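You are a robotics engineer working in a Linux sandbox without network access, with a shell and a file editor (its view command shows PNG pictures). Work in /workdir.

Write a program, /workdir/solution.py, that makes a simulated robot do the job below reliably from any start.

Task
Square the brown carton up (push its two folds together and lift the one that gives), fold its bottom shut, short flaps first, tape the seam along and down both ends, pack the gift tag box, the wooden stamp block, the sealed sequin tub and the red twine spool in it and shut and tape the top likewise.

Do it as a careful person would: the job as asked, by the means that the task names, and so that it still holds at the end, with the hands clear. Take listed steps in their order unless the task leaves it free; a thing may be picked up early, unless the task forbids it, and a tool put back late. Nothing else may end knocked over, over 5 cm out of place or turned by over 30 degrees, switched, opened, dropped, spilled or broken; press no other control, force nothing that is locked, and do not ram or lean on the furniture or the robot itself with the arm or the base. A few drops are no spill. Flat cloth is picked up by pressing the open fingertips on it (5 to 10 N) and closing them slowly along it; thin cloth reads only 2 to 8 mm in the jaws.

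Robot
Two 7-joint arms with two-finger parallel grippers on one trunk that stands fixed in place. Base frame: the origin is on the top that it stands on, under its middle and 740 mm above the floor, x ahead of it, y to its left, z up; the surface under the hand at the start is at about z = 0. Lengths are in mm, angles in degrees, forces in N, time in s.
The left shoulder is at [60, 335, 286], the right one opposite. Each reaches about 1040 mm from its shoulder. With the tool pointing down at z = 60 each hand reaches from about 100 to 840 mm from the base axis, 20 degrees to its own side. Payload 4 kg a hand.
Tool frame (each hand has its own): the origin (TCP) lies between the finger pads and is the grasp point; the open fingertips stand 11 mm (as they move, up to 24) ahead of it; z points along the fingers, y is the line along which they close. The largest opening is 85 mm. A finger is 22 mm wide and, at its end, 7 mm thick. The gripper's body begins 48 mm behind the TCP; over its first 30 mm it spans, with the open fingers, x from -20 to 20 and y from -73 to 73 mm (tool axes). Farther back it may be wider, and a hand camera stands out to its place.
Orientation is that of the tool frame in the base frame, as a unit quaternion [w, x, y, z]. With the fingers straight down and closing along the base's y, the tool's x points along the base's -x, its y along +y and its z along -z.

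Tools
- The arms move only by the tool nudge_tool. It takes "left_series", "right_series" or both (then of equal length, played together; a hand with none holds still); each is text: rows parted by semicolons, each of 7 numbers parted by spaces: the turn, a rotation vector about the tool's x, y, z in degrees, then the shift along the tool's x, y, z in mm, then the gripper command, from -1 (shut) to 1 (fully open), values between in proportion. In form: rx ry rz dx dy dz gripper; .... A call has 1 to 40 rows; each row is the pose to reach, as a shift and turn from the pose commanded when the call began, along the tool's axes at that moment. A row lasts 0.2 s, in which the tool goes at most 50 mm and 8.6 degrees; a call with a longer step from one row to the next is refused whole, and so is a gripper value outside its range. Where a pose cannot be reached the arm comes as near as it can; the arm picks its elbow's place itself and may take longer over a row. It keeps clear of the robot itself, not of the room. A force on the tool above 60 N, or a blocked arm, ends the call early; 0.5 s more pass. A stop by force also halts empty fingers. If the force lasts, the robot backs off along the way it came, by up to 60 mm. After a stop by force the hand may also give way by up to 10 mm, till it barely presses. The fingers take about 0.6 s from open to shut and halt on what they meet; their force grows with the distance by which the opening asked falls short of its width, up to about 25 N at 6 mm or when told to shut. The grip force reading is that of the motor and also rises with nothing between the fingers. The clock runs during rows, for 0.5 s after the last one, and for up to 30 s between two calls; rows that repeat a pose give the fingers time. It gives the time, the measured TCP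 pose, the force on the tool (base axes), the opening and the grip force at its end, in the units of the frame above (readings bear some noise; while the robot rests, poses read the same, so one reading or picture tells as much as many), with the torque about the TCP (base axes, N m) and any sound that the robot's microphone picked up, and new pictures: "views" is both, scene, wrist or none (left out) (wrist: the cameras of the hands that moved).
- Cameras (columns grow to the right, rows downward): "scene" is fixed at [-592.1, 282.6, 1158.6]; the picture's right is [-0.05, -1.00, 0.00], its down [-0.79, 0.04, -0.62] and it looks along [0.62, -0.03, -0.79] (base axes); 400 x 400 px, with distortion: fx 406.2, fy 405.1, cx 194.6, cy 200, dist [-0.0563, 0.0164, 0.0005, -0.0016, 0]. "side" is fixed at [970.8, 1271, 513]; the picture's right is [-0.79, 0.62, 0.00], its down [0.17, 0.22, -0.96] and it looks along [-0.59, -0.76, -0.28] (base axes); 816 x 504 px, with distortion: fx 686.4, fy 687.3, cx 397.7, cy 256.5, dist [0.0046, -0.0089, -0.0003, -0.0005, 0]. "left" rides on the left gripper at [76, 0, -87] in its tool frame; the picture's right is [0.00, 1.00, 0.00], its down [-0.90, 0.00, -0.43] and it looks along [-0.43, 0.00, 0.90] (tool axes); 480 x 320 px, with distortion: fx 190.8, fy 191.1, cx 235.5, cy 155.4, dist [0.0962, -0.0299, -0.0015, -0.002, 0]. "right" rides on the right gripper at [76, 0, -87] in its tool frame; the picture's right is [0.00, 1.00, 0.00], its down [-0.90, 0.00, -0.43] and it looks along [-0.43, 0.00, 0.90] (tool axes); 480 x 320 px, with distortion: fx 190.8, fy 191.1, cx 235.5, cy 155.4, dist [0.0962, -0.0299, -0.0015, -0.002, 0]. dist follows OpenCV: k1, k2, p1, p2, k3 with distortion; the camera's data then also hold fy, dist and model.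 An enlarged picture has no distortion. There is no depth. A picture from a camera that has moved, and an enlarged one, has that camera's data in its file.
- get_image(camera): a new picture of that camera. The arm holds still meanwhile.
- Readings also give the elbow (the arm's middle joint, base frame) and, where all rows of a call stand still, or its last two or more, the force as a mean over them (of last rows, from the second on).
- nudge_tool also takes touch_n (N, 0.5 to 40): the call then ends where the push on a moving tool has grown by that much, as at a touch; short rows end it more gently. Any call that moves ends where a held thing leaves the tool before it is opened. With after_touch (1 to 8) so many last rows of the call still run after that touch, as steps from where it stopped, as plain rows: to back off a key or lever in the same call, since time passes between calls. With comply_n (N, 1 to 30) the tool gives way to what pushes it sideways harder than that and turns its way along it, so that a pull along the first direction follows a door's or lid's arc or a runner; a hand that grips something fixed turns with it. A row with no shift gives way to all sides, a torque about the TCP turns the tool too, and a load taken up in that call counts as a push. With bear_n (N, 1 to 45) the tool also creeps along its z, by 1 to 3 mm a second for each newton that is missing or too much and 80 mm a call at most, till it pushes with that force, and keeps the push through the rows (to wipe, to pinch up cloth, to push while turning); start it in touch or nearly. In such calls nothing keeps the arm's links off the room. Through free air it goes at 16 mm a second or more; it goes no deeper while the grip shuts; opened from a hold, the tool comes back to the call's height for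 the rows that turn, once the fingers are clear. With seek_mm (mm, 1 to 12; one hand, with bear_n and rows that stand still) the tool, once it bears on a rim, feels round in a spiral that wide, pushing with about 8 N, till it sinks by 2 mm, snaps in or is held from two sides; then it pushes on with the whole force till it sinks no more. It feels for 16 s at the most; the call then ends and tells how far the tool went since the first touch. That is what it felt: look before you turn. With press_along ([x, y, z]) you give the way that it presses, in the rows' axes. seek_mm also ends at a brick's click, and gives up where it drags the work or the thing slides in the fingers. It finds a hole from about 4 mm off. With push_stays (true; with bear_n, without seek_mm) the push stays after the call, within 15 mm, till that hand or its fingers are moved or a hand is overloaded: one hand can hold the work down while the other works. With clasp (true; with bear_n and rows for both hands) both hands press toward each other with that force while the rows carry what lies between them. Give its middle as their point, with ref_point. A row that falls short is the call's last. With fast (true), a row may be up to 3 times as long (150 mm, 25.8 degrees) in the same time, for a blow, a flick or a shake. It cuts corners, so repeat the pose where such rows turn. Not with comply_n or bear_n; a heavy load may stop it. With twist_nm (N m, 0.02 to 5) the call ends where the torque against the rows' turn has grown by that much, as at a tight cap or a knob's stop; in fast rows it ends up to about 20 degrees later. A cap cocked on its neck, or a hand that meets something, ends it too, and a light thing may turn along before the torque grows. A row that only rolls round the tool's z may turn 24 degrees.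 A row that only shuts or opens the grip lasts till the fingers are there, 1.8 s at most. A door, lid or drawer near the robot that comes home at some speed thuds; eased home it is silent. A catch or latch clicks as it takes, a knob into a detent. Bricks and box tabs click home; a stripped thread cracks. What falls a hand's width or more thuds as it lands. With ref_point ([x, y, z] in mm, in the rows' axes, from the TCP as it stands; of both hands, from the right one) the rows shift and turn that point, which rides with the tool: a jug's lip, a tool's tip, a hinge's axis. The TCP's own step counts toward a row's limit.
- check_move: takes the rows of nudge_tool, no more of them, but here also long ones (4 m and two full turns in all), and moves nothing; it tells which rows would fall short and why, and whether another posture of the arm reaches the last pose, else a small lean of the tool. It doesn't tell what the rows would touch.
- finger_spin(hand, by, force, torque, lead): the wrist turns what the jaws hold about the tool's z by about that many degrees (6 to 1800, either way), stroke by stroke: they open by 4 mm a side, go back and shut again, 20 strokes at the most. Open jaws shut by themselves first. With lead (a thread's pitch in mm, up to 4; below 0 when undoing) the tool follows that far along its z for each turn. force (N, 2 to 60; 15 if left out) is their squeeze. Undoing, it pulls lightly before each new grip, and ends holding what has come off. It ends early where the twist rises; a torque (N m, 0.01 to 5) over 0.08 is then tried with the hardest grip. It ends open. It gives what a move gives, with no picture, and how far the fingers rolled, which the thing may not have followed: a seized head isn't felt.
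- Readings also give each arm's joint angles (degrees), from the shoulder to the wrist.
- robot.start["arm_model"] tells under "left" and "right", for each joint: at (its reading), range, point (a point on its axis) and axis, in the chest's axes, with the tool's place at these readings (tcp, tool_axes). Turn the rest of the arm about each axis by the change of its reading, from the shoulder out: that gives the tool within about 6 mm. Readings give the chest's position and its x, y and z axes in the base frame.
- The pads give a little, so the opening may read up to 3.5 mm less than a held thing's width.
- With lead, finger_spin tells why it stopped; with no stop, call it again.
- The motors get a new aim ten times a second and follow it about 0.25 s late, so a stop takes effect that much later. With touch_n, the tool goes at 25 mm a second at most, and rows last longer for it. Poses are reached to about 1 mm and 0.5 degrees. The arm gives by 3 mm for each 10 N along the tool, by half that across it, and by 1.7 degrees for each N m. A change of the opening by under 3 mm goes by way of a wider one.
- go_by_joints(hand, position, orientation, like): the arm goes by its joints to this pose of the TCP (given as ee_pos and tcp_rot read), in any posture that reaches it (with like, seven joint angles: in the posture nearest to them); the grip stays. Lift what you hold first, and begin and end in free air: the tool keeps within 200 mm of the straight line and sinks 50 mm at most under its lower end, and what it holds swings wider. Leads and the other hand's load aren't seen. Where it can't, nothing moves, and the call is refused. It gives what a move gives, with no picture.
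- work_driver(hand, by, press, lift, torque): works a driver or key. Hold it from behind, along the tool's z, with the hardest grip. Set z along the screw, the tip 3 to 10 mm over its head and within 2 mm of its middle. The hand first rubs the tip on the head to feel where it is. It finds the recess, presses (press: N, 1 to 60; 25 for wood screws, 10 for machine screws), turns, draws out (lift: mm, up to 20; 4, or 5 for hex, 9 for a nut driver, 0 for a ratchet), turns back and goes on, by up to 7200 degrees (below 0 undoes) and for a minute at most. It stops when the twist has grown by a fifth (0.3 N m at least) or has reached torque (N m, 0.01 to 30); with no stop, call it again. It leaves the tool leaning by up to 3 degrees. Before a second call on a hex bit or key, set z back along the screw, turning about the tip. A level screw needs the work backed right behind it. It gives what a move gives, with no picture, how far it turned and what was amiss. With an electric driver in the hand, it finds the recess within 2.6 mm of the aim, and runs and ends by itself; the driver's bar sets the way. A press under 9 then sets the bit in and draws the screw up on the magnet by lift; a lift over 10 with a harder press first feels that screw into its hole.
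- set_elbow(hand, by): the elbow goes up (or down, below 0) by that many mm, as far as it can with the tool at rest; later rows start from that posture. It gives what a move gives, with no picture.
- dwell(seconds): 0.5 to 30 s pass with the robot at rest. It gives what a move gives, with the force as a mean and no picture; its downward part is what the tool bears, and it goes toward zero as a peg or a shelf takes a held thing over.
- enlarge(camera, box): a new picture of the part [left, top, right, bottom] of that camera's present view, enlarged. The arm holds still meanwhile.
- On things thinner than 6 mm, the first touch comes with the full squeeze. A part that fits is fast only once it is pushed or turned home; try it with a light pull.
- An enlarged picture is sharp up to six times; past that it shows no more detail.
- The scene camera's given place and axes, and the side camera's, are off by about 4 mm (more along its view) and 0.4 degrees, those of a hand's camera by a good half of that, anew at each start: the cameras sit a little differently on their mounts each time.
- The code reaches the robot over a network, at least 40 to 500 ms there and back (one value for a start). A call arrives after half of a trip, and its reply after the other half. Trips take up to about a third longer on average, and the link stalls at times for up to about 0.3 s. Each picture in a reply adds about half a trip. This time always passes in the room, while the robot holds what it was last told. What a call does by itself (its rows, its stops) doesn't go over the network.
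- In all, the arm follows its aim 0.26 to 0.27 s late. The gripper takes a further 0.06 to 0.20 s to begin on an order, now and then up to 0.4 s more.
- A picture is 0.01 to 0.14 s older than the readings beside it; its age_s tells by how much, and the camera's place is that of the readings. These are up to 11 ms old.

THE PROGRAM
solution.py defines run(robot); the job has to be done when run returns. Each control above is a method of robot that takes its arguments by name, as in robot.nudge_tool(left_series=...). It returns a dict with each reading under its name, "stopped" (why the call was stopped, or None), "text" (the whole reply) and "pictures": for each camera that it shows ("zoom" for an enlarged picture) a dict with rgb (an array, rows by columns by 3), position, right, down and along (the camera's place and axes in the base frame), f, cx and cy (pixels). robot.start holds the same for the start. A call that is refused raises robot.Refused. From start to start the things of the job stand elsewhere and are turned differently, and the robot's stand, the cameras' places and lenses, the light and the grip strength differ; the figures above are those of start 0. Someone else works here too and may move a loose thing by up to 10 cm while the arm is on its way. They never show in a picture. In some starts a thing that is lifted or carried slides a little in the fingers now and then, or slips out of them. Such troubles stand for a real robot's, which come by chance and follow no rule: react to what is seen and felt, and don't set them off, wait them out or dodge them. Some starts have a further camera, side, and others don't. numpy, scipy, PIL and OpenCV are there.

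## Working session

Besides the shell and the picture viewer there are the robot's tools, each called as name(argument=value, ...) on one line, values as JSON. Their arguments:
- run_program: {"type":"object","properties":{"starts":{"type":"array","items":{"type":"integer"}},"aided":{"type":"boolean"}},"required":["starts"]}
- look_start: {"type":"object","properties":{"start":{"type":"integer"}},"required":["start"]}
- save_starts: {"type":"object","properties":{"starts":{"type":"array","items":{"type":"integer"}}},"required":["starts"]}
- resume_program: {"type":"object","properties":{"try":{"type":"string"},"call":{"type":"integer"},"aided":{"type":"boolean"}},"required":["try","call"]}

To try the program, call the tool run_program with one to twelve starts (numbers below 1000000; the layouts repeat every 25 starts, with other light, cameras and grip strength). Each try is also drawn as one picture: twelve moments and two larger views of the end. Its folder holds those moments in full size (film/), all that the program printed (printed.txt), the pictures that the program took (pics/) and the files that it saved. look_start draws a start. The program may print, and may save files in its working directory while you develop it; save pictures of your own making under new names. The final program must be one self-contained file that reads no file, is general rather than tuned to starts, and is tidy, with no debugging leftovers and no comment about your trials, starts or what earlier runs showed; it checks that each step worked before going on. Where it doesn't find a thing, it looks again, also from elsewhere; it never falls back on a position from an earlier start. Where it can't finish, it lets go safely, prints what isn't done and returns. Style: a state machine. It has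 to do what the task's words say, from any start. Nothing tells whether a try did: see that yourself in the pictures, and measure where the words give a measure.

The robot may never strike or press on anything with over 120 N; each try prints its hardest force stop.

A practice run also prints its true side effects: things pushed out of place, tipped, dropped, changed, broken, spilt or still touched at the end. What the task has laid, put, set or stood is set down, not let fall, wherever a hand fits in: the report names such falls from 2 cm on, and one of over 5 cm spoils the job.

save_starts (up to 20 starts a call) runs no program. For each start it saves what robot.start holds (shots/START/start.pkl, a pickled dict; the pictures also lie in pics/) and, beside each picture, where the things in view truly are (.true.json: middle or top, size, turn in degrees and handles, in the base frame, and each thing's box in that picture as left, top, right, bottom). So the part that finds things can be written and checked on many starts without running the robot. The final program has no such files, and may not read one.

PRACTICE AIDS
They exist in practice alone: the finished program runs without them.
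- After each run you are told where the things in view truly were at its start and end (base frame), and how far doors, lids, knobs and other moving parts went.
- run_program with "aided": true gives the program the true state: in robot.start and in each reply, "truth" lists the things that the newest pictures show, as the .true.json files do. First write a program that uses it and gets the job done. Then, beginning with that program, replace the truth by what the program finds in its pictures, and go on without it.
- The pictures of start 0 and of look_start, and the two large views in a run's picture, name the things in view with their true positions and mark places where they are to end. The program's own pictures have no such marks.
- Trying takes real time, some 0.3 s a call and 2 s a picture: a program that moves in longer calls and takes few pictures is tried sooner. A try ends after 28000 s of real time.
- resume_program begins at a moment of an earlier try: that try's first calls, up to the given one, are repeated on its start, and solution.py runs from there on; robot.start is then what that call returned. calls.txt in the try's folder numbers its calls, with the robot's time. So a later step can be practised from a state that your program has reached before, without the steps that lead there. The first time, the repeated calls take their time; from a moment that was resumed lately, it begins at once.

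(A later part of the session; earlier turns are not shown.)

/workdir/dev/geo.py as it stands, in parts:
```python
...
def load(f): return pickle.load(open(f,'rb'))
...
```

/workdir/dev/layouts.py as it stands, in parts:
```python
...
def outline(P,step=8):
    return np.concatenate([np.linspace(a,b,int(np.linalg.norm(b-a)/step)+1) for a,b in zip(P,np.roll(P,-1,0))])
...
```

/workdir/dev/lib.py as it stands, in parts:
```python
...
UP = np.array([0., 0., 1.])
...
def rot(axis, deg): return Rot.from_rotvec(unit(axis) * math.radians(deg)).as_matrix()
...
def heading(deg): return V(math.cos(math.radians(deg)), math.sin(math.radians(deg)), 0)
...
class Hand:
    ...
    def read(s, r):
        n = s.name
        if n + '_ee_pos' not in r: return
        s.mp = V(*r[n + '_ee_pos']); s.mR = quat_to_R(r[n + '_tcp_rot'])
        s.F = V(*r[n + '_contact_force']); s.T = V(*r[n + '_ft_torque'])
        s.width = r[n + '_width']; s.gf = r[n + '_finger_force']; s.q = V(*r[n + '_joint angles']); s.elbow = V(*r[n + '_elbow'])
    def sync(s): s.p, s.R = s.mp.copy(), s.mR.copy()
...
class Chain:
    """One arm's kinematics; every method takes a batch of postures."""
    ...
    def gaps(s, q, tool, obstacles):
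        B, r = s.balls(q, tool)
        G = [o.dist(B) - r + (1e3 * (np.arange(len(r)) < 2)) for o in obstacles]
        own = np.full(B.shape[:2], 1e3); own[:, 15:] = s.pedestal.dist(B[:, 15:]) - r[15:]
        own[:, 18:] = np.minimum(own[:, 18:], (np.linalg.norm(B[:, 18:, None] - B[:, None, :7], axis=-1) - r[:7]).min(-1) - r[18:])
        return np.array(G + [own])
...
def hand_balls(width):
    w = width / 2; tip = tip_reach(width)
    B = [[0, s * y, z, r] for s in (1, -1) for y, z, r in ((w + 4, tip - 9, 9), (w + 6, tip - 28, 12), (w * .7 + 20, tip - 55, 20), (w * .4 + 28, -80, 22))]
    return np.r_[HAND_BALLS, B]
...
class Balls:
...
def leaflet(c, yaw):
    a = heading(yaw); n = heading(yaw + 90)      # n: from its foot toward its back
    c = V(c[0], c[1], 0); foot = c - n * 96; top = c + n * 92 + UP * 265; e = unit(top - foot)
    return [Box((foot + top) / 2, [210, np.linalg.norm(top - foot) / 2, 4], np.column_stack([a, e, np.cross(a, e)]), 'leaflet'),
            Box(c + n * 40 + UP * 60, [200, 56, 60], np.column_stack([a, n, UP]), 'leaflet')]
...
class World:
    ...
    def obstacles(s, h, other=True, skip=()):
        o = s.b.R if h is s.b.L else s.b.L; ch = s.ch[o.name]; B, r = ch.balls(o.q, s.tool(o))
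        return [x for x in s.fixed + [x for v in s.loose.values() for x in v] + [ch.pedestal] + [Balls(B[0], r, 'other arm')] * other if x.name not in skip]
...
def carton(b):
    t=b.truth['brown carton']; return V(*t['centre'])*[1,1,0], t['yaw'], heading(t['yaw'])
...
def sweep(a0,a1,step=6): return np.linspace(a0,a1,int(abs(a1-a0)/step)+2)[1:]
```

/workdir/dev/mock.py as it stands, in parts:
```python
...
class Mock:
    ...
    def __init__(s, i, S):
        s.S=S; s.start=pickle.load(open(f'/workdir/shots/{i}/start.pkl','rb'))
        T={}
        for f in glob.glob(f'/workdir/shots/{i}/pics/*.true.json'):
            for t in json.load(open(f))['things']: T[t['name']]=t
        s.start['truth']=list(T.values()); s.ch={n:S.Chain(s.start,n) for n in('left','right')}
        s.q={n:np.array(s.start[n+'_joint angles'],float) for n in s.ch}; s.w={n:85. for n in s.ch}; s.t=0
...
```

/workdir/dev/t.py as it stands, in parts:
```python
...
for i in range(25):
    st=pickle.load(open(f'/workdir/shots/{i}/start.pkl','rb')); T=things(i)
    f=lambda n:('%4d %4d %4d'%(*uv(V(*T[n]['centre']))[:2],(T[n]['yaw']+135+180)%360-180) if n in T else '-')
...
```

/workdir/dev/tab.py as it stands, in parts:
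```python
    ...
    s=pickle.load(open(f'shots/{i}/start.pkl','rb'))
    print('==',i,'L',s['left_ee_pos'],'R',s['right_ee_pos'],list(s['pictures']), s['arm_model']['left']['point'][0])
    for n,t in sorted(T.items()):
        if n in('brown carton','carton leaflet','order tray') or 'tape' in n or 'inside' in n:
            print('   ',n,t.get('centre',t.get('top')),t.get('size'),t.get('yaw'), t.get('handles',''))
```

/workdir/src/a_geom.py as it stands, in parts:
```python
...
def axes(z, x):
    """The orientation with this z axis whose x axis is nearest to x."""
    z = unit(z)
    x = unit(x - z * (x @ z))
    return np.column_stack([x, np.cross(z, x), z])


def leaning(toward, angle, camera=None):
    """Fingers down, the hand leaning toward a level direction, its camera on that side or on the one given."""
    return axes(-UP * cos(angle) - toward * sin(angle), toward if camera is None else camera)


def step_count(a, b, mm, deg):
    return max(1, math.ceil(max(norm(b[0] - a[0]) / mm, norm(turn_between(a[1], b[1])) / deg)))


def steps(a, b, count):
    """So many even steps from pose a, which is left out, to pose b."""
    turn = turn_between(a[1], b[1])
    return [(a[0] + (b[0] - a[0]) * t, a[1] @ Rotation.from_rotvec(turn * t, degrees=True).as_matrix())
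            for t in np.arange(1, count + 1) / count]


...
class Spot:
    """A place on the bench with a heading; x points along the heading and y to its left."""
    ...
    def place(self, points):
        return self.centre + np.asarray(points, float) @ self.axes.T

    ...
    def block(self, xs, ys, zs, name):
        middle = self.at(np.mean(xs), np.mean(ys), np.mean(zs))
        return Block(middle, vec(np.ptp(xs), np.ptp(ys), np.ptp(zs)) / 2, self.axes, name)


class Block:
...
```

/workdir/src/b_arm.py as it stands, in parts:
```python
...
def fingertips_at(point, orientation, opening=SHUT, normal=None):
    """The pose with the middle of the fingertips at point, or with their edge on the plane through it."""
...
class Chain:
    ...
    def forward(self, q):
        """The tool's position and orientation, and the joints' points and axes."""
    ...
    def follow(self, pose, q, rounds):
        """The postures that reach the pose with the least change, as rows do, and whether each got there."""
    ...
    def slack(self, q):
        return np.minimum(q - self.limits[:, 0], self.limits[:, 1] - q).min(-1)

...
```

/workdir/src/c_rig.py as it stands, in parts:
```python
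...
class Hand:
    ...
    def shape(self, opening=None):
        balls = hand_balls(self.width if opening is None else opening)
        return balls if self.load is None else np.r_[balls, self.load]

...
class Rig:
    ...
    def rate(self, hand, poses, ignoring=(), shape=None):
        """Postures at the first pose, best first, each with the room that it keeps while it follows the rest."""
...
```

```bash
cd /workdir
cd src
cat > d_things.py <<'EOF'
# ---------------------------------------------------------------------------------------------- the things
# Bench, leaflet and carton share one convention: x runs along the bench toward the left arm, y toward its front.

BENCH = (-1280, 0), (-775, 0)           # from the left end of its front edge
TRAY = (-100, 100), (-140, 140)
TRAY_RIM, TRAY_FLOOR = 10, 4
FLAT = (-260, 110), (-125.5, 125.5)     # from the middle of the wall that stays on the bench
LONG_WALL, SHORT_WALL, FLAP = 220, 150, 75
HALF_LENGTH, HALF_WIDTH = 112, 77       # from the carton's middle to the hinges of its flaps
SHORT_HINGE, LONG_HINGE, LID = 48, 52, 54   # heights over the middle of the walls
OPEN_END = 126
# For each way that the carton stands: the height of its walls' middle, and how far it reaches in y and z.
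STANCES = {'tube': (78, (-OPEN_END, OPEN_END), 158), 'bottom up': (OPEN_END, (-79, 79), 2 * OPEN_END),
           'on its side': (78, (-LID, OPEN_END), 158), 'upright': (LID + 1, (-79, 79), LID + OPEN_END)}
FLOOR = 9

# The tape gun's frame: the origin is on the handle, x points to the nose and z up as it lies.
GUN_HEIGHT = 29
GUN_BALLS = vec([-40, 0, 0, 20], [-10, 0, 0, 20], [133, 27, 0, 60], [190, -10, 0, 35], [235, -28, 0, 32])
ROLLER, ROLLER_RADIUS = vec(238, -33, 0), 11
HANDLE = 21
GUN_GRIP = vec(42.7, 0, 1.9), leaning(vec(-1, 0, 0), 50, camera=vec(1, 0, 0))


class Item:
    """A thing to pack, and where it goes: its place along the carton, what it stands on, how the hand leans."""

    def __init__(self, name, size, colour, round_, place, support, lean, hold):
        self.name, self.size, self.colour, self.round = name, size, colour, round_
        self.place, self.support, self.lean, self.hold = place, support, lean, hold


ITEMS = [Item('gift tag box', (110, 54, 32), 'teal', False, 50, 0, -15, 22),
         Item('wooden stamp block', (52, 52, 24), 'wood', False, 58, 32, -15, 20),
         Item('sealed sequin tub', (44, 44, 50), 'pink', True, -82, 0, 21, 38),
         Item('red twine spool', (45, 45, 60), 'red', True, -32, 0, 10, 44)]


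def room_solids(bench):
    (end, _), (back, _) = BENCH
    return [bench.block((end, 1000), (back, 0), (-200, 0), 'bench'),
            bench.block((end - 500, 1000), (back - 500, back), (-800, 2000), 'wall'),
            bench.block((end - 500, end + 5), (back, 2000), (-800, 2000), 'wall'),
            bench.block((end, 50), (back, back + 250), (730, 1100), 'shelf')]


def leaflet_solids(leaflet):
    foot, top = leaflet.at(y=96), leaflet.at(y=-92, z=265)
    board = Block((foot + top) / 2, vec(210, 4, norm(top - foot) / 2), axes(top - foot, leaflet.x), 'leaflet')
    return [board, leaflet.block((-200, 200), (-96, 16), (0, 120), 'leaflet')]


def carton_solids(carton, stance):
    _, ys, top = STANCES[stance]
    return [carton.block((-HALF_LENGTH - 3, HALF_LENGTH + 3), ys, (0, top), 'carton')]


def gun_solids(gun):
    return [Balls(gun.place(GUN_BALLS[:, :3]) + UP * GUN_HEIGHT, GUN_BALLS[:, 3], 'gun')]


EOF
cat > f_moves.py <<'EOF'
# ---------------------------------------------------------------------------------------------- poses for each step

def view_from(target, height, side):
    """The pose from which the hand's camera looks down on target, past the open fingers, from that side."""
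    orientation = leaning(heading(side), 0)
    camera = target + UP * height + heading(side) * height * .2
    return camera - orientation @ HAND_CAMERA, orientation, OPEN


def fold_poses(flat, opened, tipped):
    """Both hands at the two folds of a carton that is opened by that angle and tipped up on its middle crease."""
    crease = flat.at(-LONG_WALL / 2, z=4)
    left = crease + LONG_WALL * (flat.x * cos(tipped) + UP * sin(tipped))
    right = crease + SHORT_WALL * (-flat.x * cos(opened - tipped) + UP * sin(opened - tipped))
    poses = []
    for fold, out, lean in ((left, flat.x, np.interp(opened, [40, 120], [0, 30])), (right, -flat.x, 10)):
        orientation = leaning(out, lean, camera=-flat.y)
        across = out * cos(lean) - UP * sin(lean)
        overlap = np.interp(opened, [0, 50], [2, 12])
        poses.append(fingertips_at(fold + across * 10 + orientation[:, 2] * overlap, orientation))
    return poses


def clasp_poses(carton, height, spin, gap=0.0):
    """Both hands' fingertips on the middles of the end walls, each hand spun about its own axis."""
    return [fingertips_at(carton.at(side * (HALF_LENGTH + 1 + gap), z=height),
                          leaning(carton.x * side, 35) @ rot(UP, -side * spin), normal=carton.x * side)
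            for side in (1, -1)]


def on_flap(hinge, inward, angle, radius):
    """A point on the outside of a flap that is folded in by that angle, and the flap's normal."""
    normal = UP * sin(angle) - inward * cos(angle)
    return hinge + radius * (inward * sin(angle) + UP * cos(angle)) + 2 * normal, normal


def flap_pose(hinge, inward, angle, radius, orientation):
    point, normal = on_flap(hinge, inward, angle, radius)
    return fingertips_at(point, orientation, normal=normal)


def short_flap_poses(carton, middle, left_angle, right_angle):
    """The open left hand astride its short flap, which its outer finger pushes; the right hand shut, on its own."""
    height = middle + SHORT_HINGE
    radius = np.interp(left_angle, [48, 90], [50, HALF_LENGTH - OPEN / 2])
    point, _ = on_flap(carton.at(HALF_LENGTH, 8, height), -carton.x, left_angle, radius)
    left = fingertips_at(point - carton.x * OPEN / 2, leaning(-carton.y, 5, camera=carton.y), OPEN)
    radius = np.interp(right_angle, [48, 90], [45, 33])
    return left, flap_pose(carton.at(-HALF_LENGTH, -35, height), carton.x, right_angle, radius, leaning(-carton.x, 35))


def long_flap_poses(carton, middle, side, x, orientation, first, last):
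    """One hand folding the front (side 1) or the back (side -1) long flap."""
    hinge = carton.at(x, side * HALF_WIDTH, middle + LONG_HINGE)
    return [flap_pose(hinge, -side * carton.y, angle, 52, orientation) for angle in sweep(first, last)]


def seam_pose(carton, height, opening):
    """The right hand's fingertips either side of the seam, near the end that the tape gun comes to last."""
    return fingertips_at(carton.at(65, 0, height + 5.5), leaning(heading(carton.yaw - 145), 30), opening)


def aside_pose(carton, height):
    """The right hand's fingertips on the back flap, out of the tape gun's way."""
    return fingertips_at(carton.at(20, -52, height), leaning(-carton.y, 35), normal=UP)


def gun_grip_pose(gun):
    return gun.place(GUN_GRIP[0]) + UP * GUN_HEIGHT, gun.axes @ GUN_GRIP[1]


def roller_pose(carton, x, z, lean):
    """The hand's pose with the gun's roller there over the seam and its handle leaning forward by that angle."""
    gun = axes(carton.y, -UP * cos(lean) - carton.x * sin(lean))
    return carton.at(x, 0, z) + gun @ (GUN_GRIP[0] - ROLLER), gun @ GUN_GRIP[1]


def stroke_poses(carton, lid):
    """The whole stroke of the tape gun in outline."""
    wall, top = HALF_LENGTH + ROLLER_RADIUS, lid + ROLLER_RADIUS
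    return [roller_pose(carton, *point) for point in (
        (-wall - 35, top + 20, -12), (-wall - 20, lid - 48, -12), (-wall, lid - 48, -12), (-wall, top, -10),
        (-80, top, 0), (50, top, 0), (wall - 10, top, 45), (wall, lid - 5, 50), (wall, lid - 62, 50),
        (wall, lid - 62, 28), (wall + 40, lid - 40, 35), (wall + 50, top + 40, 35))]


EOF
cd /workdir; cat > dev/off.py <<'EOF'
import sys, glob, json, pickle, time
for _f in sorted(glob.glob('/workdir/src/[a-z]_*.py')): exec(compile(open(_f).read(), _f, 'exec'))
np.set_printoptions(precision=1, suppress=True, linewidth=170)
def xy(u,v,z=0): return vec((u+v)/2**.5,(u-v)/2**.5,z)
def uv(p): return vec((p[0]+p[1])/2**.5,(p[0]-p[1])/2**.5,p[2])
def start(i): return pickle.load(open(f'/workdir/shots/{i}/start.pkl','rb'))
def things(i):
    T={}
    for f in glob.glob(f'/workdir/shots/{i}/pics/*.true.json'):
        for t in json.load(open(f))['things']: T[t['name']]=t
    return T
class Mock:
    class Refused(Exception): pass
    def __init__(s, i):
        s.start=start(i); s.start['truth']=list(things(i).values()); s.ch={n:Chain(s.start,n) for n in('left','right')}
        s.q={n:vec(*s.start[n+'_joint angles']) for n in s.ch}; s.w={n:85. for n in s.ch}; s.t=0; s.mock=True; s.calls=0
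    def reply(s,**k):
        r=dict(t=s.t,stopped=None,text='',pictures={}); r.update(k); s.calls+=1
        for n in s.ch:
            p,R,P,A=s.ch[n].forward(s.q[n]); x,y,z,w=Rotation.from_matrix(R[0]).as_quat()
            r.update({n+'_ee_pos':p[0].tolist(),n+'_tcp_rot':[w,x,y,z],n+'_contact_force':[0,0,0],n+'_ft_torque':[0,0,0],n+'_width':s.w[n],n+'_finger_force':0,n+'_joint angles':s.q[n].tolist()})
        return r
    def nudge_tool(s,**k):
        text=''
        for n in s.ch:
            if n+'_series' in k:
                p0,R0=[x[0] for x in s.ch[n].forward(s.q[n])[:2]]; rows=k[n+'_series'].split(';')
                for row in rows:
                    v=np.array(row.split(),float)
                    q,ok=s.ch[n].follow((p0+R0@v[3:6],R0@Rotation.from_rotvec(np.radians(v[:3])).as_matrix()),s.q[n],14); s.q[n]=q[0]; s.w[n]=(v[6]+1)*42.5
                    if not ok[0] or s.ch[n].slack(q)[0]<-3: text='short by 20 mm and 0 degrees '+n+str(np.round(q[0]))
        s.t+=.2*len(rows)+.7
        if text: print(text)
        return s.reply(text=text)
    def go_by_joints(s,hand,position,orientation,like=None):
        w,x,y,z=orientation; s.q[hand]=s.ch[hand].follow((vec(*position),Rotation.from_quat([x,y,z,w]).as_matrix()),vec(*like),12)[0][0]; s.t+=2
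        return s.reply()
    def dwell(s,seconds): s.t+=seconds; return s.reply()
    def get_image(s,camera): return s.reply(pictures={camera:s.start['pictures'][camera]})
    def enlarge(s,camera,box): return s.reply(pictures={'zoom':s.start['pictures'][camera]})
def true_bench(T): return Spot((-58,460),90) if T['order tray']['centre'][1]<300 else Spot(xy(858,-250),45)
def mock_rig(i):
    rig=Rig(Mock(i)); T=things(i); t=T['carton leaflet']
    rig.scenery={'room':room_solids(true_bench(T)),'leaflet':leaflet_solids(Spot(t['centre'],t['yaw']+180))}
    return rig
def why(rig,hand,poses,ignoring=(),shape=None):
    r=rig.rate(hand,poses,ignoring,shape)
    if not r: return 'none'
    q,room=max(r,key=lambda x:x[1]); q0=q; ch=hand.chain; obs=rig.obstacles(hand,('bench',*ignoring)); worst=(1e9,)
    if shape is None: shape=hand.shape(max((p[2] for p in poses if len(p)>2),default=None))
    track=[poses[0]]+[s for a,b in zip(poses,poses[1:]) for s in steps(a,b,step_count(a,b,45,15))]
    for k,p in enumerate(track):
        q,_=ch.follow(p,q,5); G=ch.gaps(q,shape,obs)[:,0]; o,b=np.unravel_index(G.argmin(),G.shape)
        worst=min(worst,(G.min(),([x.name for x in obs]+['own'])[o]+' ball %d step %d/%d'%(b,k,len(track))))
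        j=np.minimum(q-ch.limits[:,0],ch.limits[:,1]-q)[0]; worst=min(worst,(j.min()*4,'joint %d step %d/%d'%(j.argmin()+1,k,len(track))))
    return '%.0f %s %s'%(room,worst[1],np.round(q0).astype(int))
EOF
cat > dev/x1.py <<'EOF'
exec(open('/workdir/dev/off.py').read())
rig=mock_rig(int(sys.argv[1])); L,R=rig.left,rig.right; ig=('other arm',)
gunload=np.c_[(GUN_BALLS[:,:3]-GUN_GRIP[0])@GUN_GRIP[1],GUN_BALLS[:,3]]
def room(h,poses,shape=None): return max([r for _,r in rig.rate(h,poses,ig,shape)],default=-99)
def tests(c):
    T={}
    f=Spot(xy(uv(c.centre)[0],-5),45)
    P=[fold_poses(f,*a) for a in ((0,0),(40,0),(90,40),(142,50),(90,0))]
    T['sqL']=(L,[p[0] for p in P]); T['sqR']=(R,[p[1] for p in P])
    for n,a,b in (('r1',78,126),('r2',78,55)):
        P=[clasp_poses(c,*x) for x in ((260,-70,25),(a,-70,25),(a,-70),(170,-70),(170,0),(170,70),(b,70),(b,70,25),(260,70,25))]
        T[n+'L']=(L,[p[0] for p in P]); T[n+'R']=(R,[p[1] for p in P])
    for n,m in (('B',126),('T',55)):
        P=[short_flap_poses(c,m,*a) for a in ((-15,-15),(48,48),(62,96),(92,96))]
        T[n+'sL']=(L,[p[0] for p in P]); T[n+'sR']=(R,[p[1] for p in P])
        T[n+'fL']=(L,long_flap_poses(c,m,1,-20,leaning(c.x,25),-15,92))
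        T[n+'hold']=(R,[seam_pose(c,m+LID+70,85),seam_pose(c,m+LID,30),seam_pose(c,m+LID+30,0),aside_pose(c,m+LID+25),aside_pose(c,m+LID)])
        T[n+'tape']=(L,stroke_poses(c,m+LID),np.r_[hand_balls(22),gunload])
    return T
first=True
for u,v in ((410,20),(450,20),(450,60),(490,20),(490,60),(490,100),(530,20),(530,60),(530,100),(570,60)):
    T=tests(Spot(xy(u,v),45))
    if first: print('        ',' '.join('%5s'%k for k in T)); first=False
    print('%3d %3d '%(u,v),' '.join('%5.0f'%room(*t) for t in T.values()),flush=True)
EOF
time python3 dev/x1.py 13
```

```text
           sqL   sqR   r1L   r1R   r2L   r2R   BsL   BsR   BfL Bhold Btape   TsL   TsR   TfL Thold Ttape
410  20     50    20    50   -24    50   -99    50    50    50    50    26    48    50    50    22   -12
450  20     50    44    47   -99    47   -99    50    50    50    50    19    50    50    50    36   -26
450  60     50    44    44   -28    44   -99    50    50    50    43    15    50    50    50    11   -21
490  20     50    43    25   -99    25   -99    50    50    50    50    16    50    50    50    50   -99
490  60     50    43    21   -23    21   -23    50    50    50    50    20    50    50    50    37   -30
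490 100     50    43    14   -26    14   -99    50    50    50    39    17    50    50    50    26   -18
530  20     50    50   -99   -99   -99   -99    50    50    50   -99    -7    50    50    50   -99   -99
530  60     50    50   -99   -26   -99   -25    50    50    50   -99    -0    50    50    50   -99   -99
530 100     50    50   -99   -20   -99   -17    50    50    50   -99     2    50    50    50   -99   -20
570  60     50    50   -99    -4   -99    -3    50    50    50   -99   -99    50    50    50   -99   -99
real	0m10.144s
user	0m9.895s
sys	0m0.161s
```

```bash
cd /workdir; sed -i 's/^first=True/if len(sys.argv)>2:\n    for a in sys.argv[2:]:\n        print(a)\n        for k,t in tests(Spot(xy(*eval(a)),45)).items():\n            if room(*t)<40: print("  ",k,why(rig,t[0],t[1],ig,*t[2:]))\n    sys.exit()\nfirst=True/' dev/x1.py; python3 dev/x1.py 13 410,20 450,60 490,100
```

```text
410,20
   sqR 20 bracket ball 21 step 0/9 [ -78  -40 -159  117  -21   19 -112]
   r1R -24 mast ball 11 step 20/25 [ -43  -28 -108  106  162  -33   53]
   r2R none
   Btape 26 own ball 23 step 3/26 [   2  -58  -25  121  -27   71 -156]
   Thold 22 leaflet ball 23 step 8/9 [ -99  -47 -137   74  122  -51   56]
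   Ttape -12 joint 4 step 3/26 [  14  -55  -34  132  -22   56 -171]
450,60
   r1R -28 mast ball 9 step 20/25 [ -55  -25 -114  105  160  -31   61]
   r2R none
   Btape 15 joint 7 step 0/26 [  17  -44  -26  123  -11   56 -171]
   Thold 11 leaflet ball 26 step 8/9 [-109  -48 -146   67  -52   51 -126]
   Ttape -21 joint 4 step 3/26 [  17  -44  -32  135  -14   44 -173]
490,100
   r1L 14 joint 6 step 24/25 [-33  55 -49  47  12 113  19]
   r1R -26 mast ball 9 step 20/25 [ -69  -24 -122  103  157  -30   70]
   r2L 14 joint 6 step 28/29 [-33  55 -49  47  12 113  19]
   r2R none
   Bhold 39 joint 4 step 7/9 [-116  -50 -142   49  -50   66 -131]
   Btape 17 joint 7 step 0/26 [  20  -35  -22  123   -6   49 -171]
   Thold 26 leaflet ball 26 step 6/9 [-103  -75  -81   57 -109   90 -121]
   Ttape -18 joint 4 step 3/26 [ -21  -48  -30  135  -47   55 -122]
```

```bash
cd /workdir; cat > dev/x2.py <<'EOF'
exec(open('/workdir/dev/off.py').read())
rig=mock_rig(int(sys.argv[1])); L,R=rig.left,rig.right; ig=('other arm',)
def room(h,poses,shape=None): return max([r for _,r in rig.rate(h,poses,ig,shape)],default=-99)
def stroke(c,lid,l0,l1=45):
    wall, top = HALF_LENGTH + ROLLER_RADIUS, lid + ROLLER_RADIUS
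    return [roller_pose(c, *point) for point in (
        (-wall - 35, top + 20, l0), (-wall - 20, lid - 48, l0), (-wall, lid - 48, l0), (-wall, top, l0*.6),
        (-80, top, l0*.3), (50, top, 0), (wall - 10, top, l1-5), (wall, lid - 5, l1), (wall, lid - 62, l1),
        (wall, lid - 62, 28), (wall + 40, lid - 40, 35), (wall + 50, top + 40, 35))]
for gx in (42.7,20):
  GUN_GRIP=vec(gx,0,1.9),GUN_GRIP[1]
  gunload=np.c_[(GUN_BALLS[:,:3]-GUN_GRIP[0])@GUN_GRIP[1],GUN_BALLS[:,3]]; sh=np.r_[hand_balls(22),gunload]
  for l0 in (-12,-35):
    print('grip',gx,'lean',l0,' yaw 45 30 15 0 -15 (top/bottom)')
    for u,v in ((330,20),(370,20),(410,20),(410,50),(450,20),(450,60),(490,60),(490,100)):
        print('  %3d %3d '%(u,v),'   '.join('%4.0f/%3.0f'%tuple(room(L,stroke(Spot(xy(u,v),yaw),lid,l0),sh) for lid in (109,180)) for yaw in (45,30,15,0,-15)),flush=True)
EOF
time python3 dev/x2.py 13
```

```text
grip 42.7 lean -12  yaw 45 30 15 0 -15 (top/bottom)
  330  20   -16/ 43     -3/ 29    -26/-14    -99/-18    -99/-99
  370  20     4/ 47    -17/ -0    -99/-23    -99/-99    -99/-99
  410  20   -12/ 26    -29/ -9    -99/-18    -99/-99    -99/-99
  410  50    -9/ 32    -99/  8    -99/-11    -99/-99    -99/-99
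  450  20   -26/ 19    -99/ -9    -99/-99    -99/-99    -99/-99
  450  60   -21/ 15    -99/ 14    -99/-99    -99/-99    -99/-99
  490  60   -30/ 20    -99/-99    -99/-99    -99/-99    -99/-99
  490 100   -18/ 17    -99/-99    -99/-99    -99/-99    -99/-99
grip 42.7 lean -35  yaw 45 30 15 0 -15 (top/bottom)
  330  20   -99/-99     -4/ 14    -27/ 21    -99/-12    -99/-99
  370  20   -14/  2    -16/ 36    -99/-10    -99/-99    -99/-99
  410  20     9/ 28    -25/ -1    -99/-99    -99/-99    -99/-99
  410  50     7/  5     -5/ 10    -99/-99    -99/-99    -99/-99
  450  20     6/ 29    -99/-99    -99/-99    -99/-99    -99/-99
  450  60    10/ 22    -29/-12    -99/-99    -99/-99    -99/-99
  490  60   -12/ 16    -99/-99    -99/-99    -99/-99    -99/-99
  490 100    -2/ 26    -99/-99    -99/-99    -99/-99    -99/-99
grip 20 lean -12  yaw 45 30 15 0 -15 (top/bottom)
  330  20   -16/ 41     13/ 44    -21/  7    -99/-10    -99/-99
  370  20    18/ 50    -14/ 18    -99/ -1    -99/-99    -99/-99
  410  20     3/ 40    -99/  9    -99/-99    -99/-99    -99/-99
  410  50     5/ 17    -14/ 23    -99/-99    -99/-99    -99/-99
  450  20   -10/ 33    -99/-14    -99/-99    -99/-99    -99/-99
  450  60    -5/ 13    -21/-16    -99/-99    -99/-99    -99/-99
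  490  60   -13/ 20    -22/-99    -99/-99    -99/-99    -99/-99
  490 100    -3/ 15    -99/-99    -99/-99    -99/-99    -99/-99
grip 20 lean -35  yaw 45 30 15 0 -15 (top/bottom)
  330  20   -99/-99      5/ 14    -12/ 31    -23/-12    -99/-99
  370  20   -14/ -6      1/ 49    -23/  5    -99/-99    -99/-99
  410  20    19/ 18    -13/ 18    -99/-99    -99/-99    -99/-99
  410  50    -3/ -5      1/ 24    -99/-99    -99/-99    -99/-99
  450  20    18/ 41    -99/-20    -99/-99    -99/-99    -99/-99
  450  60    17/ 13    -14/-16    -99/-99    -99/-99    -99/-99
  490  60     2/ -2    -99/-99    -99/-99    -99/-99    -99/-99
  490 100    12/  8    -99/-99    -99/-99    -99/-99    -99/-99
real	0m21.001s
user	0m21.010s
sys	0m0.101s
```

```bash
cd /workdir; cat > dev/x2.py <<'EOF'
exec(open('/workdir/dev/off.py').read())
rig=mock_rig(int(sys.argv[1])); L,R=rig.left,rig.right; ig=('other arm',)
def room(h,poses,shape=None): return max([r for _,r in rig.rate(h,poses,ig,shape)],default=-99)
def stroke(c,lid,l0,l1=45):
    wall, top = HALF_LENGTH + ROLLER_RADIUS, lid + ROLLER_RADIUS
    return [roller_pose(c, *point) for point in (
        (-wall - 20, lid - 48, l0), (-wall, lid - 48, l0), (-wall, top, l0*.8),
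        (-80, top, l0*.4), (0, top, 0),(50,top,10), (wall - 10, top, l1-5), (wall, lid - 5, l1), (wall, lid - 62, l1),
        (wall, lid - 62, 28), (wall + 40, lid - 40, 35))]
for gx in (42.7,30):
  GUN_GRIP=vec(gx,0,1.9),GUN_GRIP[1]
  gunload=np.c_[(GUN_BALLS[:,:3]-GUN_GRIP[0])@GUN_GRIP[1],GUN_BALLS[:,3]]; sh=np.r_[hand_balls(22),gunload]
  for l0 in (-30,):
    print('grip',gx,'lean',l0)
    for u,v,yaw in ((410,20,45),(430,35,45),(450,50,45),(450,80,45),(430,35,55),(450,60,55),(450,60,65),(480,80,55)):
        P=stroke(Spot(xy(u,v),yaw),109,l0)
        print('  %3d %3d %d'%(u,v,yaw),why(rig,L,P,ig,sh),'|',why(rig,L,P[:4],ig,sh),'|',why(rig,L,P[3:],ig,sh),flush=True)
print('roll')
for u,v in ((430,30),):
  c=Spot(xy(u,v),45)
  for s0 in (-120,-100,-70,-45,-20):
    for d in (1,-1):
      a,b=(s0,s0+140)[::d]
      P=[clasp_poses(c,*x) for x in ((78,a,25),(78,a),(170,a),(170,(a+b)/2),(170,b),(55,b),(55,b,25))]
      print(a,b,why(rig,L,[p[0] for p in P],ig),'|',why(rig,R,[p[1] for p in P],ig))
EOF
time python3 dev/x2.py 13
```

```text
grip 42.7 lean -30
  410  20 45 8 own ball 23 step 5/22 [  -4  -86  -54  136  -44   65 -157] | 14 joint 4 step 5/6 [  8 -48 -86 136   0  40 140] | 11 joint 4 step 1/17 [  18  -51  -19  141  -16   46 -160]
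  430  35 45 11 joint 4 step 6/22 [  -2  -74  -62  139  -40   50 -164] | 11 joint 4 step 5/6 [  -2  -74  -62  139  -40   50 -164] | 11 joint 4 step 0/17 [   6  -49  -16  142  -26   46 -140]
  450  50 45 2 joint 4 step 1/22 [  -4  -67  -65  142  -38   41 -164] | 3 joint 4 step 1/6 [  2 -35 -91 141  25  32 119] | 10 joint 4 step 0/17 [  21  -41  -12  143  -11   37 -158]
  450  80 45 6 joint 4 step 1/22 [ -17  -79  -56  140  -55   53 -140] | 8 joint 4 step 1/6 [ 60  33 -77 140  64  91  55] | 16 joint 4 step 0/17 [ -13  -42  -22  141  -43   46 -117]
  430  35 55 1 mast ball 16 step 0/22 [ -56  -17 -163  133   52   58   80] | 18 mast ball 16 step 0/6 [ -14  -37 -102  131   20   39  119] | 17 joint 4 step 1/17 [ -21  -55  -26  139  -41   55 -131]
  450  60 55 10 joint 7 step 21/22 [122  16  16 135  54  57  79] | 25 joint 4 step 5/6 [ -28  -26 -117  133   41   40  100] | 21 joint 4 step 1/17 [ -29  -51  -30  139  -48   54 -122]
  450  60 65 6 leaflet ball 38 step 0/22 [ -51  -27 -134  124   43   47   98] | 6 leaflet ball 38 step 0/6 [ -51  -27 -134  124   43   47   98] | 29 joint 4 step 2/17 [ -51   21 -140  135   60   67   91]
  480  80 55 23 leaflet ball 38 step 0/22 [ -28  -72  -67  136  -53   44 -149] | 23 leaflet ball 38 step 0/6 [ -38  -22 -124  136   53   39   94] | 26 joint 4 step 0/17 [ -28  -41  -33  138  -47   44 -121]
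grip 30 lean -30
  410  20 45 15 own ball 23 step 5/22 [  -4  -85  -53  134  -43   66 -158] | 23 joint 4 step 5/6 [  9 -47 -85 134   1  42 140] | 19 own ball 23 step 0/17 [  18  -51  -19  139  -15   49 -161]
  430  35 45 20 joint 4 step 6/22 [  -2  -75  -60  137  -38   53 -163] | 20 joint 4 step 5/6 [  -2  -75  -60  137  -38   53 -163] | 20 joint 4 step 1/17 [   6  -49  -16  140  -25   49 -141]
  450  50 45 8 joint 4 step 1/22 [ -25  -95  -34  140  -54   79 -127] | 11 joint 4 step 1/6 [  3 -28 -97 139  34  39 108] | 19 joint 4 step 0/17 [  21  -42  -12  140  -10   40 -159]
  450  80 45 14 joint 4 step 1/22 [ -16  -77  -56  138  -51   52 -144] | 16 joint 4 step 1/6 [ 60  28 -75 138  62  88  60] | 24 joint 4 step 0/17 [ -14  -43  -21  139  -42   49 -119]
  430  35 55 -3 mast ball 16 step 0/22 [ -57  -16 -164  131   51   61   82] | 13 mast ball 16 step 0/6 [ -14  -34 -103  129   23   42  117] | 26 joint 4 step 1/17 [ -31  -59  -22  137  -45   66 -121]
  450  60 55 14 joint 6 step 15/22 [129  15  25 133  51  57  83] | 25 mast ball 17 step 0/6 [ -26  -25 -116  131   40   43  103] | 30 joint 4 step 1/17 [ -28  -51  -29  137  -46   56 -124]
  450  60 65 6 leaflet ball 38 step 0/22 [ -51  -25 -135  122   42   50   99] | 6 leaflet ball 38 step 0/6 [ -51  -25 -135  122   42   50   99] | 38 joint 4 step 2/17 [ -51   21 -141  132   59   70   93]
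  480  80 55 23 leaflet ball 38 step 0/22 [ -26  -68  -68  134  -47   43 -155] | 23 leaflet ball 38 step 0/6 [ -38  -19 -125  134   52   43   95] | 35 joint 4 step 0/17 [ -25  -41  -32  136  -44   44 -126]
roll
-120 20 50 joint 6 step 4/19 [-50  64 -60  84  27  84  63] | -29 joint 3 step 4/19 [ -84  -35 -162  120  -81  -10  -15]
20 -120 50 joint 6 step 14/19 [-38  52 -30  85   5  78 -56] | -17 joint 5 step 14/19 [ -64  -43 -131  119   88  -10   30]
-100 40 50 joint 6 step 4/19 [-47  59 -49  85  19  80  51] | none
40 -100 50 joint 6 step 4/19 [-19  48   4  85 -16  80 -55] | -8 joint 5 step 14/19 [ -75  -38 -148  119  109    2   -8]
-70 70 50 joint 6 step 14/19 [-37  52 -29  85   4  78  35] | 4 joint 7 step 4/19 [ -72  -39 -144  119   51   -1  160]
70 -70 50 joint 6 step 4/19 [-19  48   4  86 -16  80 -85] | -11 mast ball 9 step 18/19 [ -73  -39 -145  119   -9   -1   81]
-45 95 50 joint 6 step 14/19 [-40  54 -35  84   8  78   6] | 23 mast ball 9 step 18/19 [ -72  -39 -144  119   32   -1  154]
95 -45 50 joint 6 step 4/19 [ -19   48    3   86  -16   79 -111] | -2 mast ball 9 step 18/19 [ -73  -39 -145  119  -26   -1   72]
-20 120 50 joint 6 step 14/19 [-24  48  -6  85 -10  79  -1] | 19 mast ball 9 step 16/19 [ -72  -39 -144  119   12   -1  149]
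120 -20 50 joint 6 step 4/19 [ -15   48   10   86  -19   81 -132] | 9 mast ball 9 step 18/19 [ -74  -38 -147  119  -57   -1   78]
real	0m6.822s
user	0m6.816s
sys	0m0.066s
```

```bash
cd /workdir; cat > dev/x3.py <<'EOF'
exec(open('/workdir/dev/off.py').read())
rig=mock_rig(int(sys.argv[1])); L,R=rig.left,rig.right; ig=('other arm',)
def room(h,poses,shape=None): return max([r for _,r in rig.rate(h,poses,ig,shape)],default=-99)
def cp(carton,height,spin,gap,beta,off):
    return [fingertips_at(carton.at(side * (HALF_LENGTH + 1 + gap), z=height),
                          leaning(rot(UP,-side*off)@carton.x * side, beta) @ rot(UP, -side * spin), normal=carton.x * side) for side in (1, -1)]
c=Spot(xy(420,25),45)
for beta,span in ((28,165),(35,140),(42,122),(50,108)):
  for off in (-15,0,15):
    out=[]
    for mid in (-40,-20,0,20,40):
      a,b=mid-span/2,mid+span/2; o=[]
      for z0,z1 in ((78,126),(126,78),(78,55)):
        P=[cp(c,*x,beta,off) for x in ((z0,a,25),(z0,a,0),(170,a,0),(170,mid,0),(170,b,0),(z1,b,0),(z1,b,25))]
        o.append(min(room(R,[p[1] for p in P]),room(L,[p[0] for p in P])))
      out.append('%3.0f %3.0f %3.0f'%tuple(o))
    print(beta,off,' | '.join(out),flush=True)
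EOF
time python3 dev/x3.py 13
```

```text
28 -15 -16 -25 -18 | -19 -22 -19 | -17 -17 -18 |   9  -7 -17 |   7 -11 -11
28 0 -21 -99 -99 | -22 -99 -99 | -23 -99 -99 | -27 -30 -99 |  15   7  15
28 15   8  10   7 |   8  12  -6 |   5  15   5 |  12  15   4 |   3   7 -13
35 -15 -17 -24 -26 |  -2  -8 -20 |  12  -8 -21 |   5 -20 -22 |  -2  -9 -21
35 0 -21 -10 -21 |  -6  -6 -25 |   4   5   4 |  22  24  13 |  23  24  21
35 15  32   8 -21 |  21  10 -21 |  27   8 -18 |  25   9 -18 |  19  12 -25
42 -15   1 -99 -99 |   6 -99 -99 |  -8 -29 -29 | -30 -99 -30 |  -9 -99 -99
42 0 -15 -19 -99 |  -1 -24  -5 |  -1   3  -5 |  -1  18  -4 |  24  25  -5
42 15 -29 -12 -29 | -30  -9 -99 | -99  -3 -99 | -99  27 -99 |  13  37  -9
50 -15 -23 -99 -99 | -99 -99 -99 | -99 -99 -99 | -99 -99 -99 | -99 -25 -99
50 0   2   2  -4 |  -5   2  -5 |  -2   3  -4 | -11   3 -11 |   1   5  -6
50 15 -99 -16 -99 | -99 -18 -99 | -99 -16 -99 | -29   9 -29 |  -8  15 -11
real	0m22.831s
user	0m22.948s
sys	0m0.044s
```

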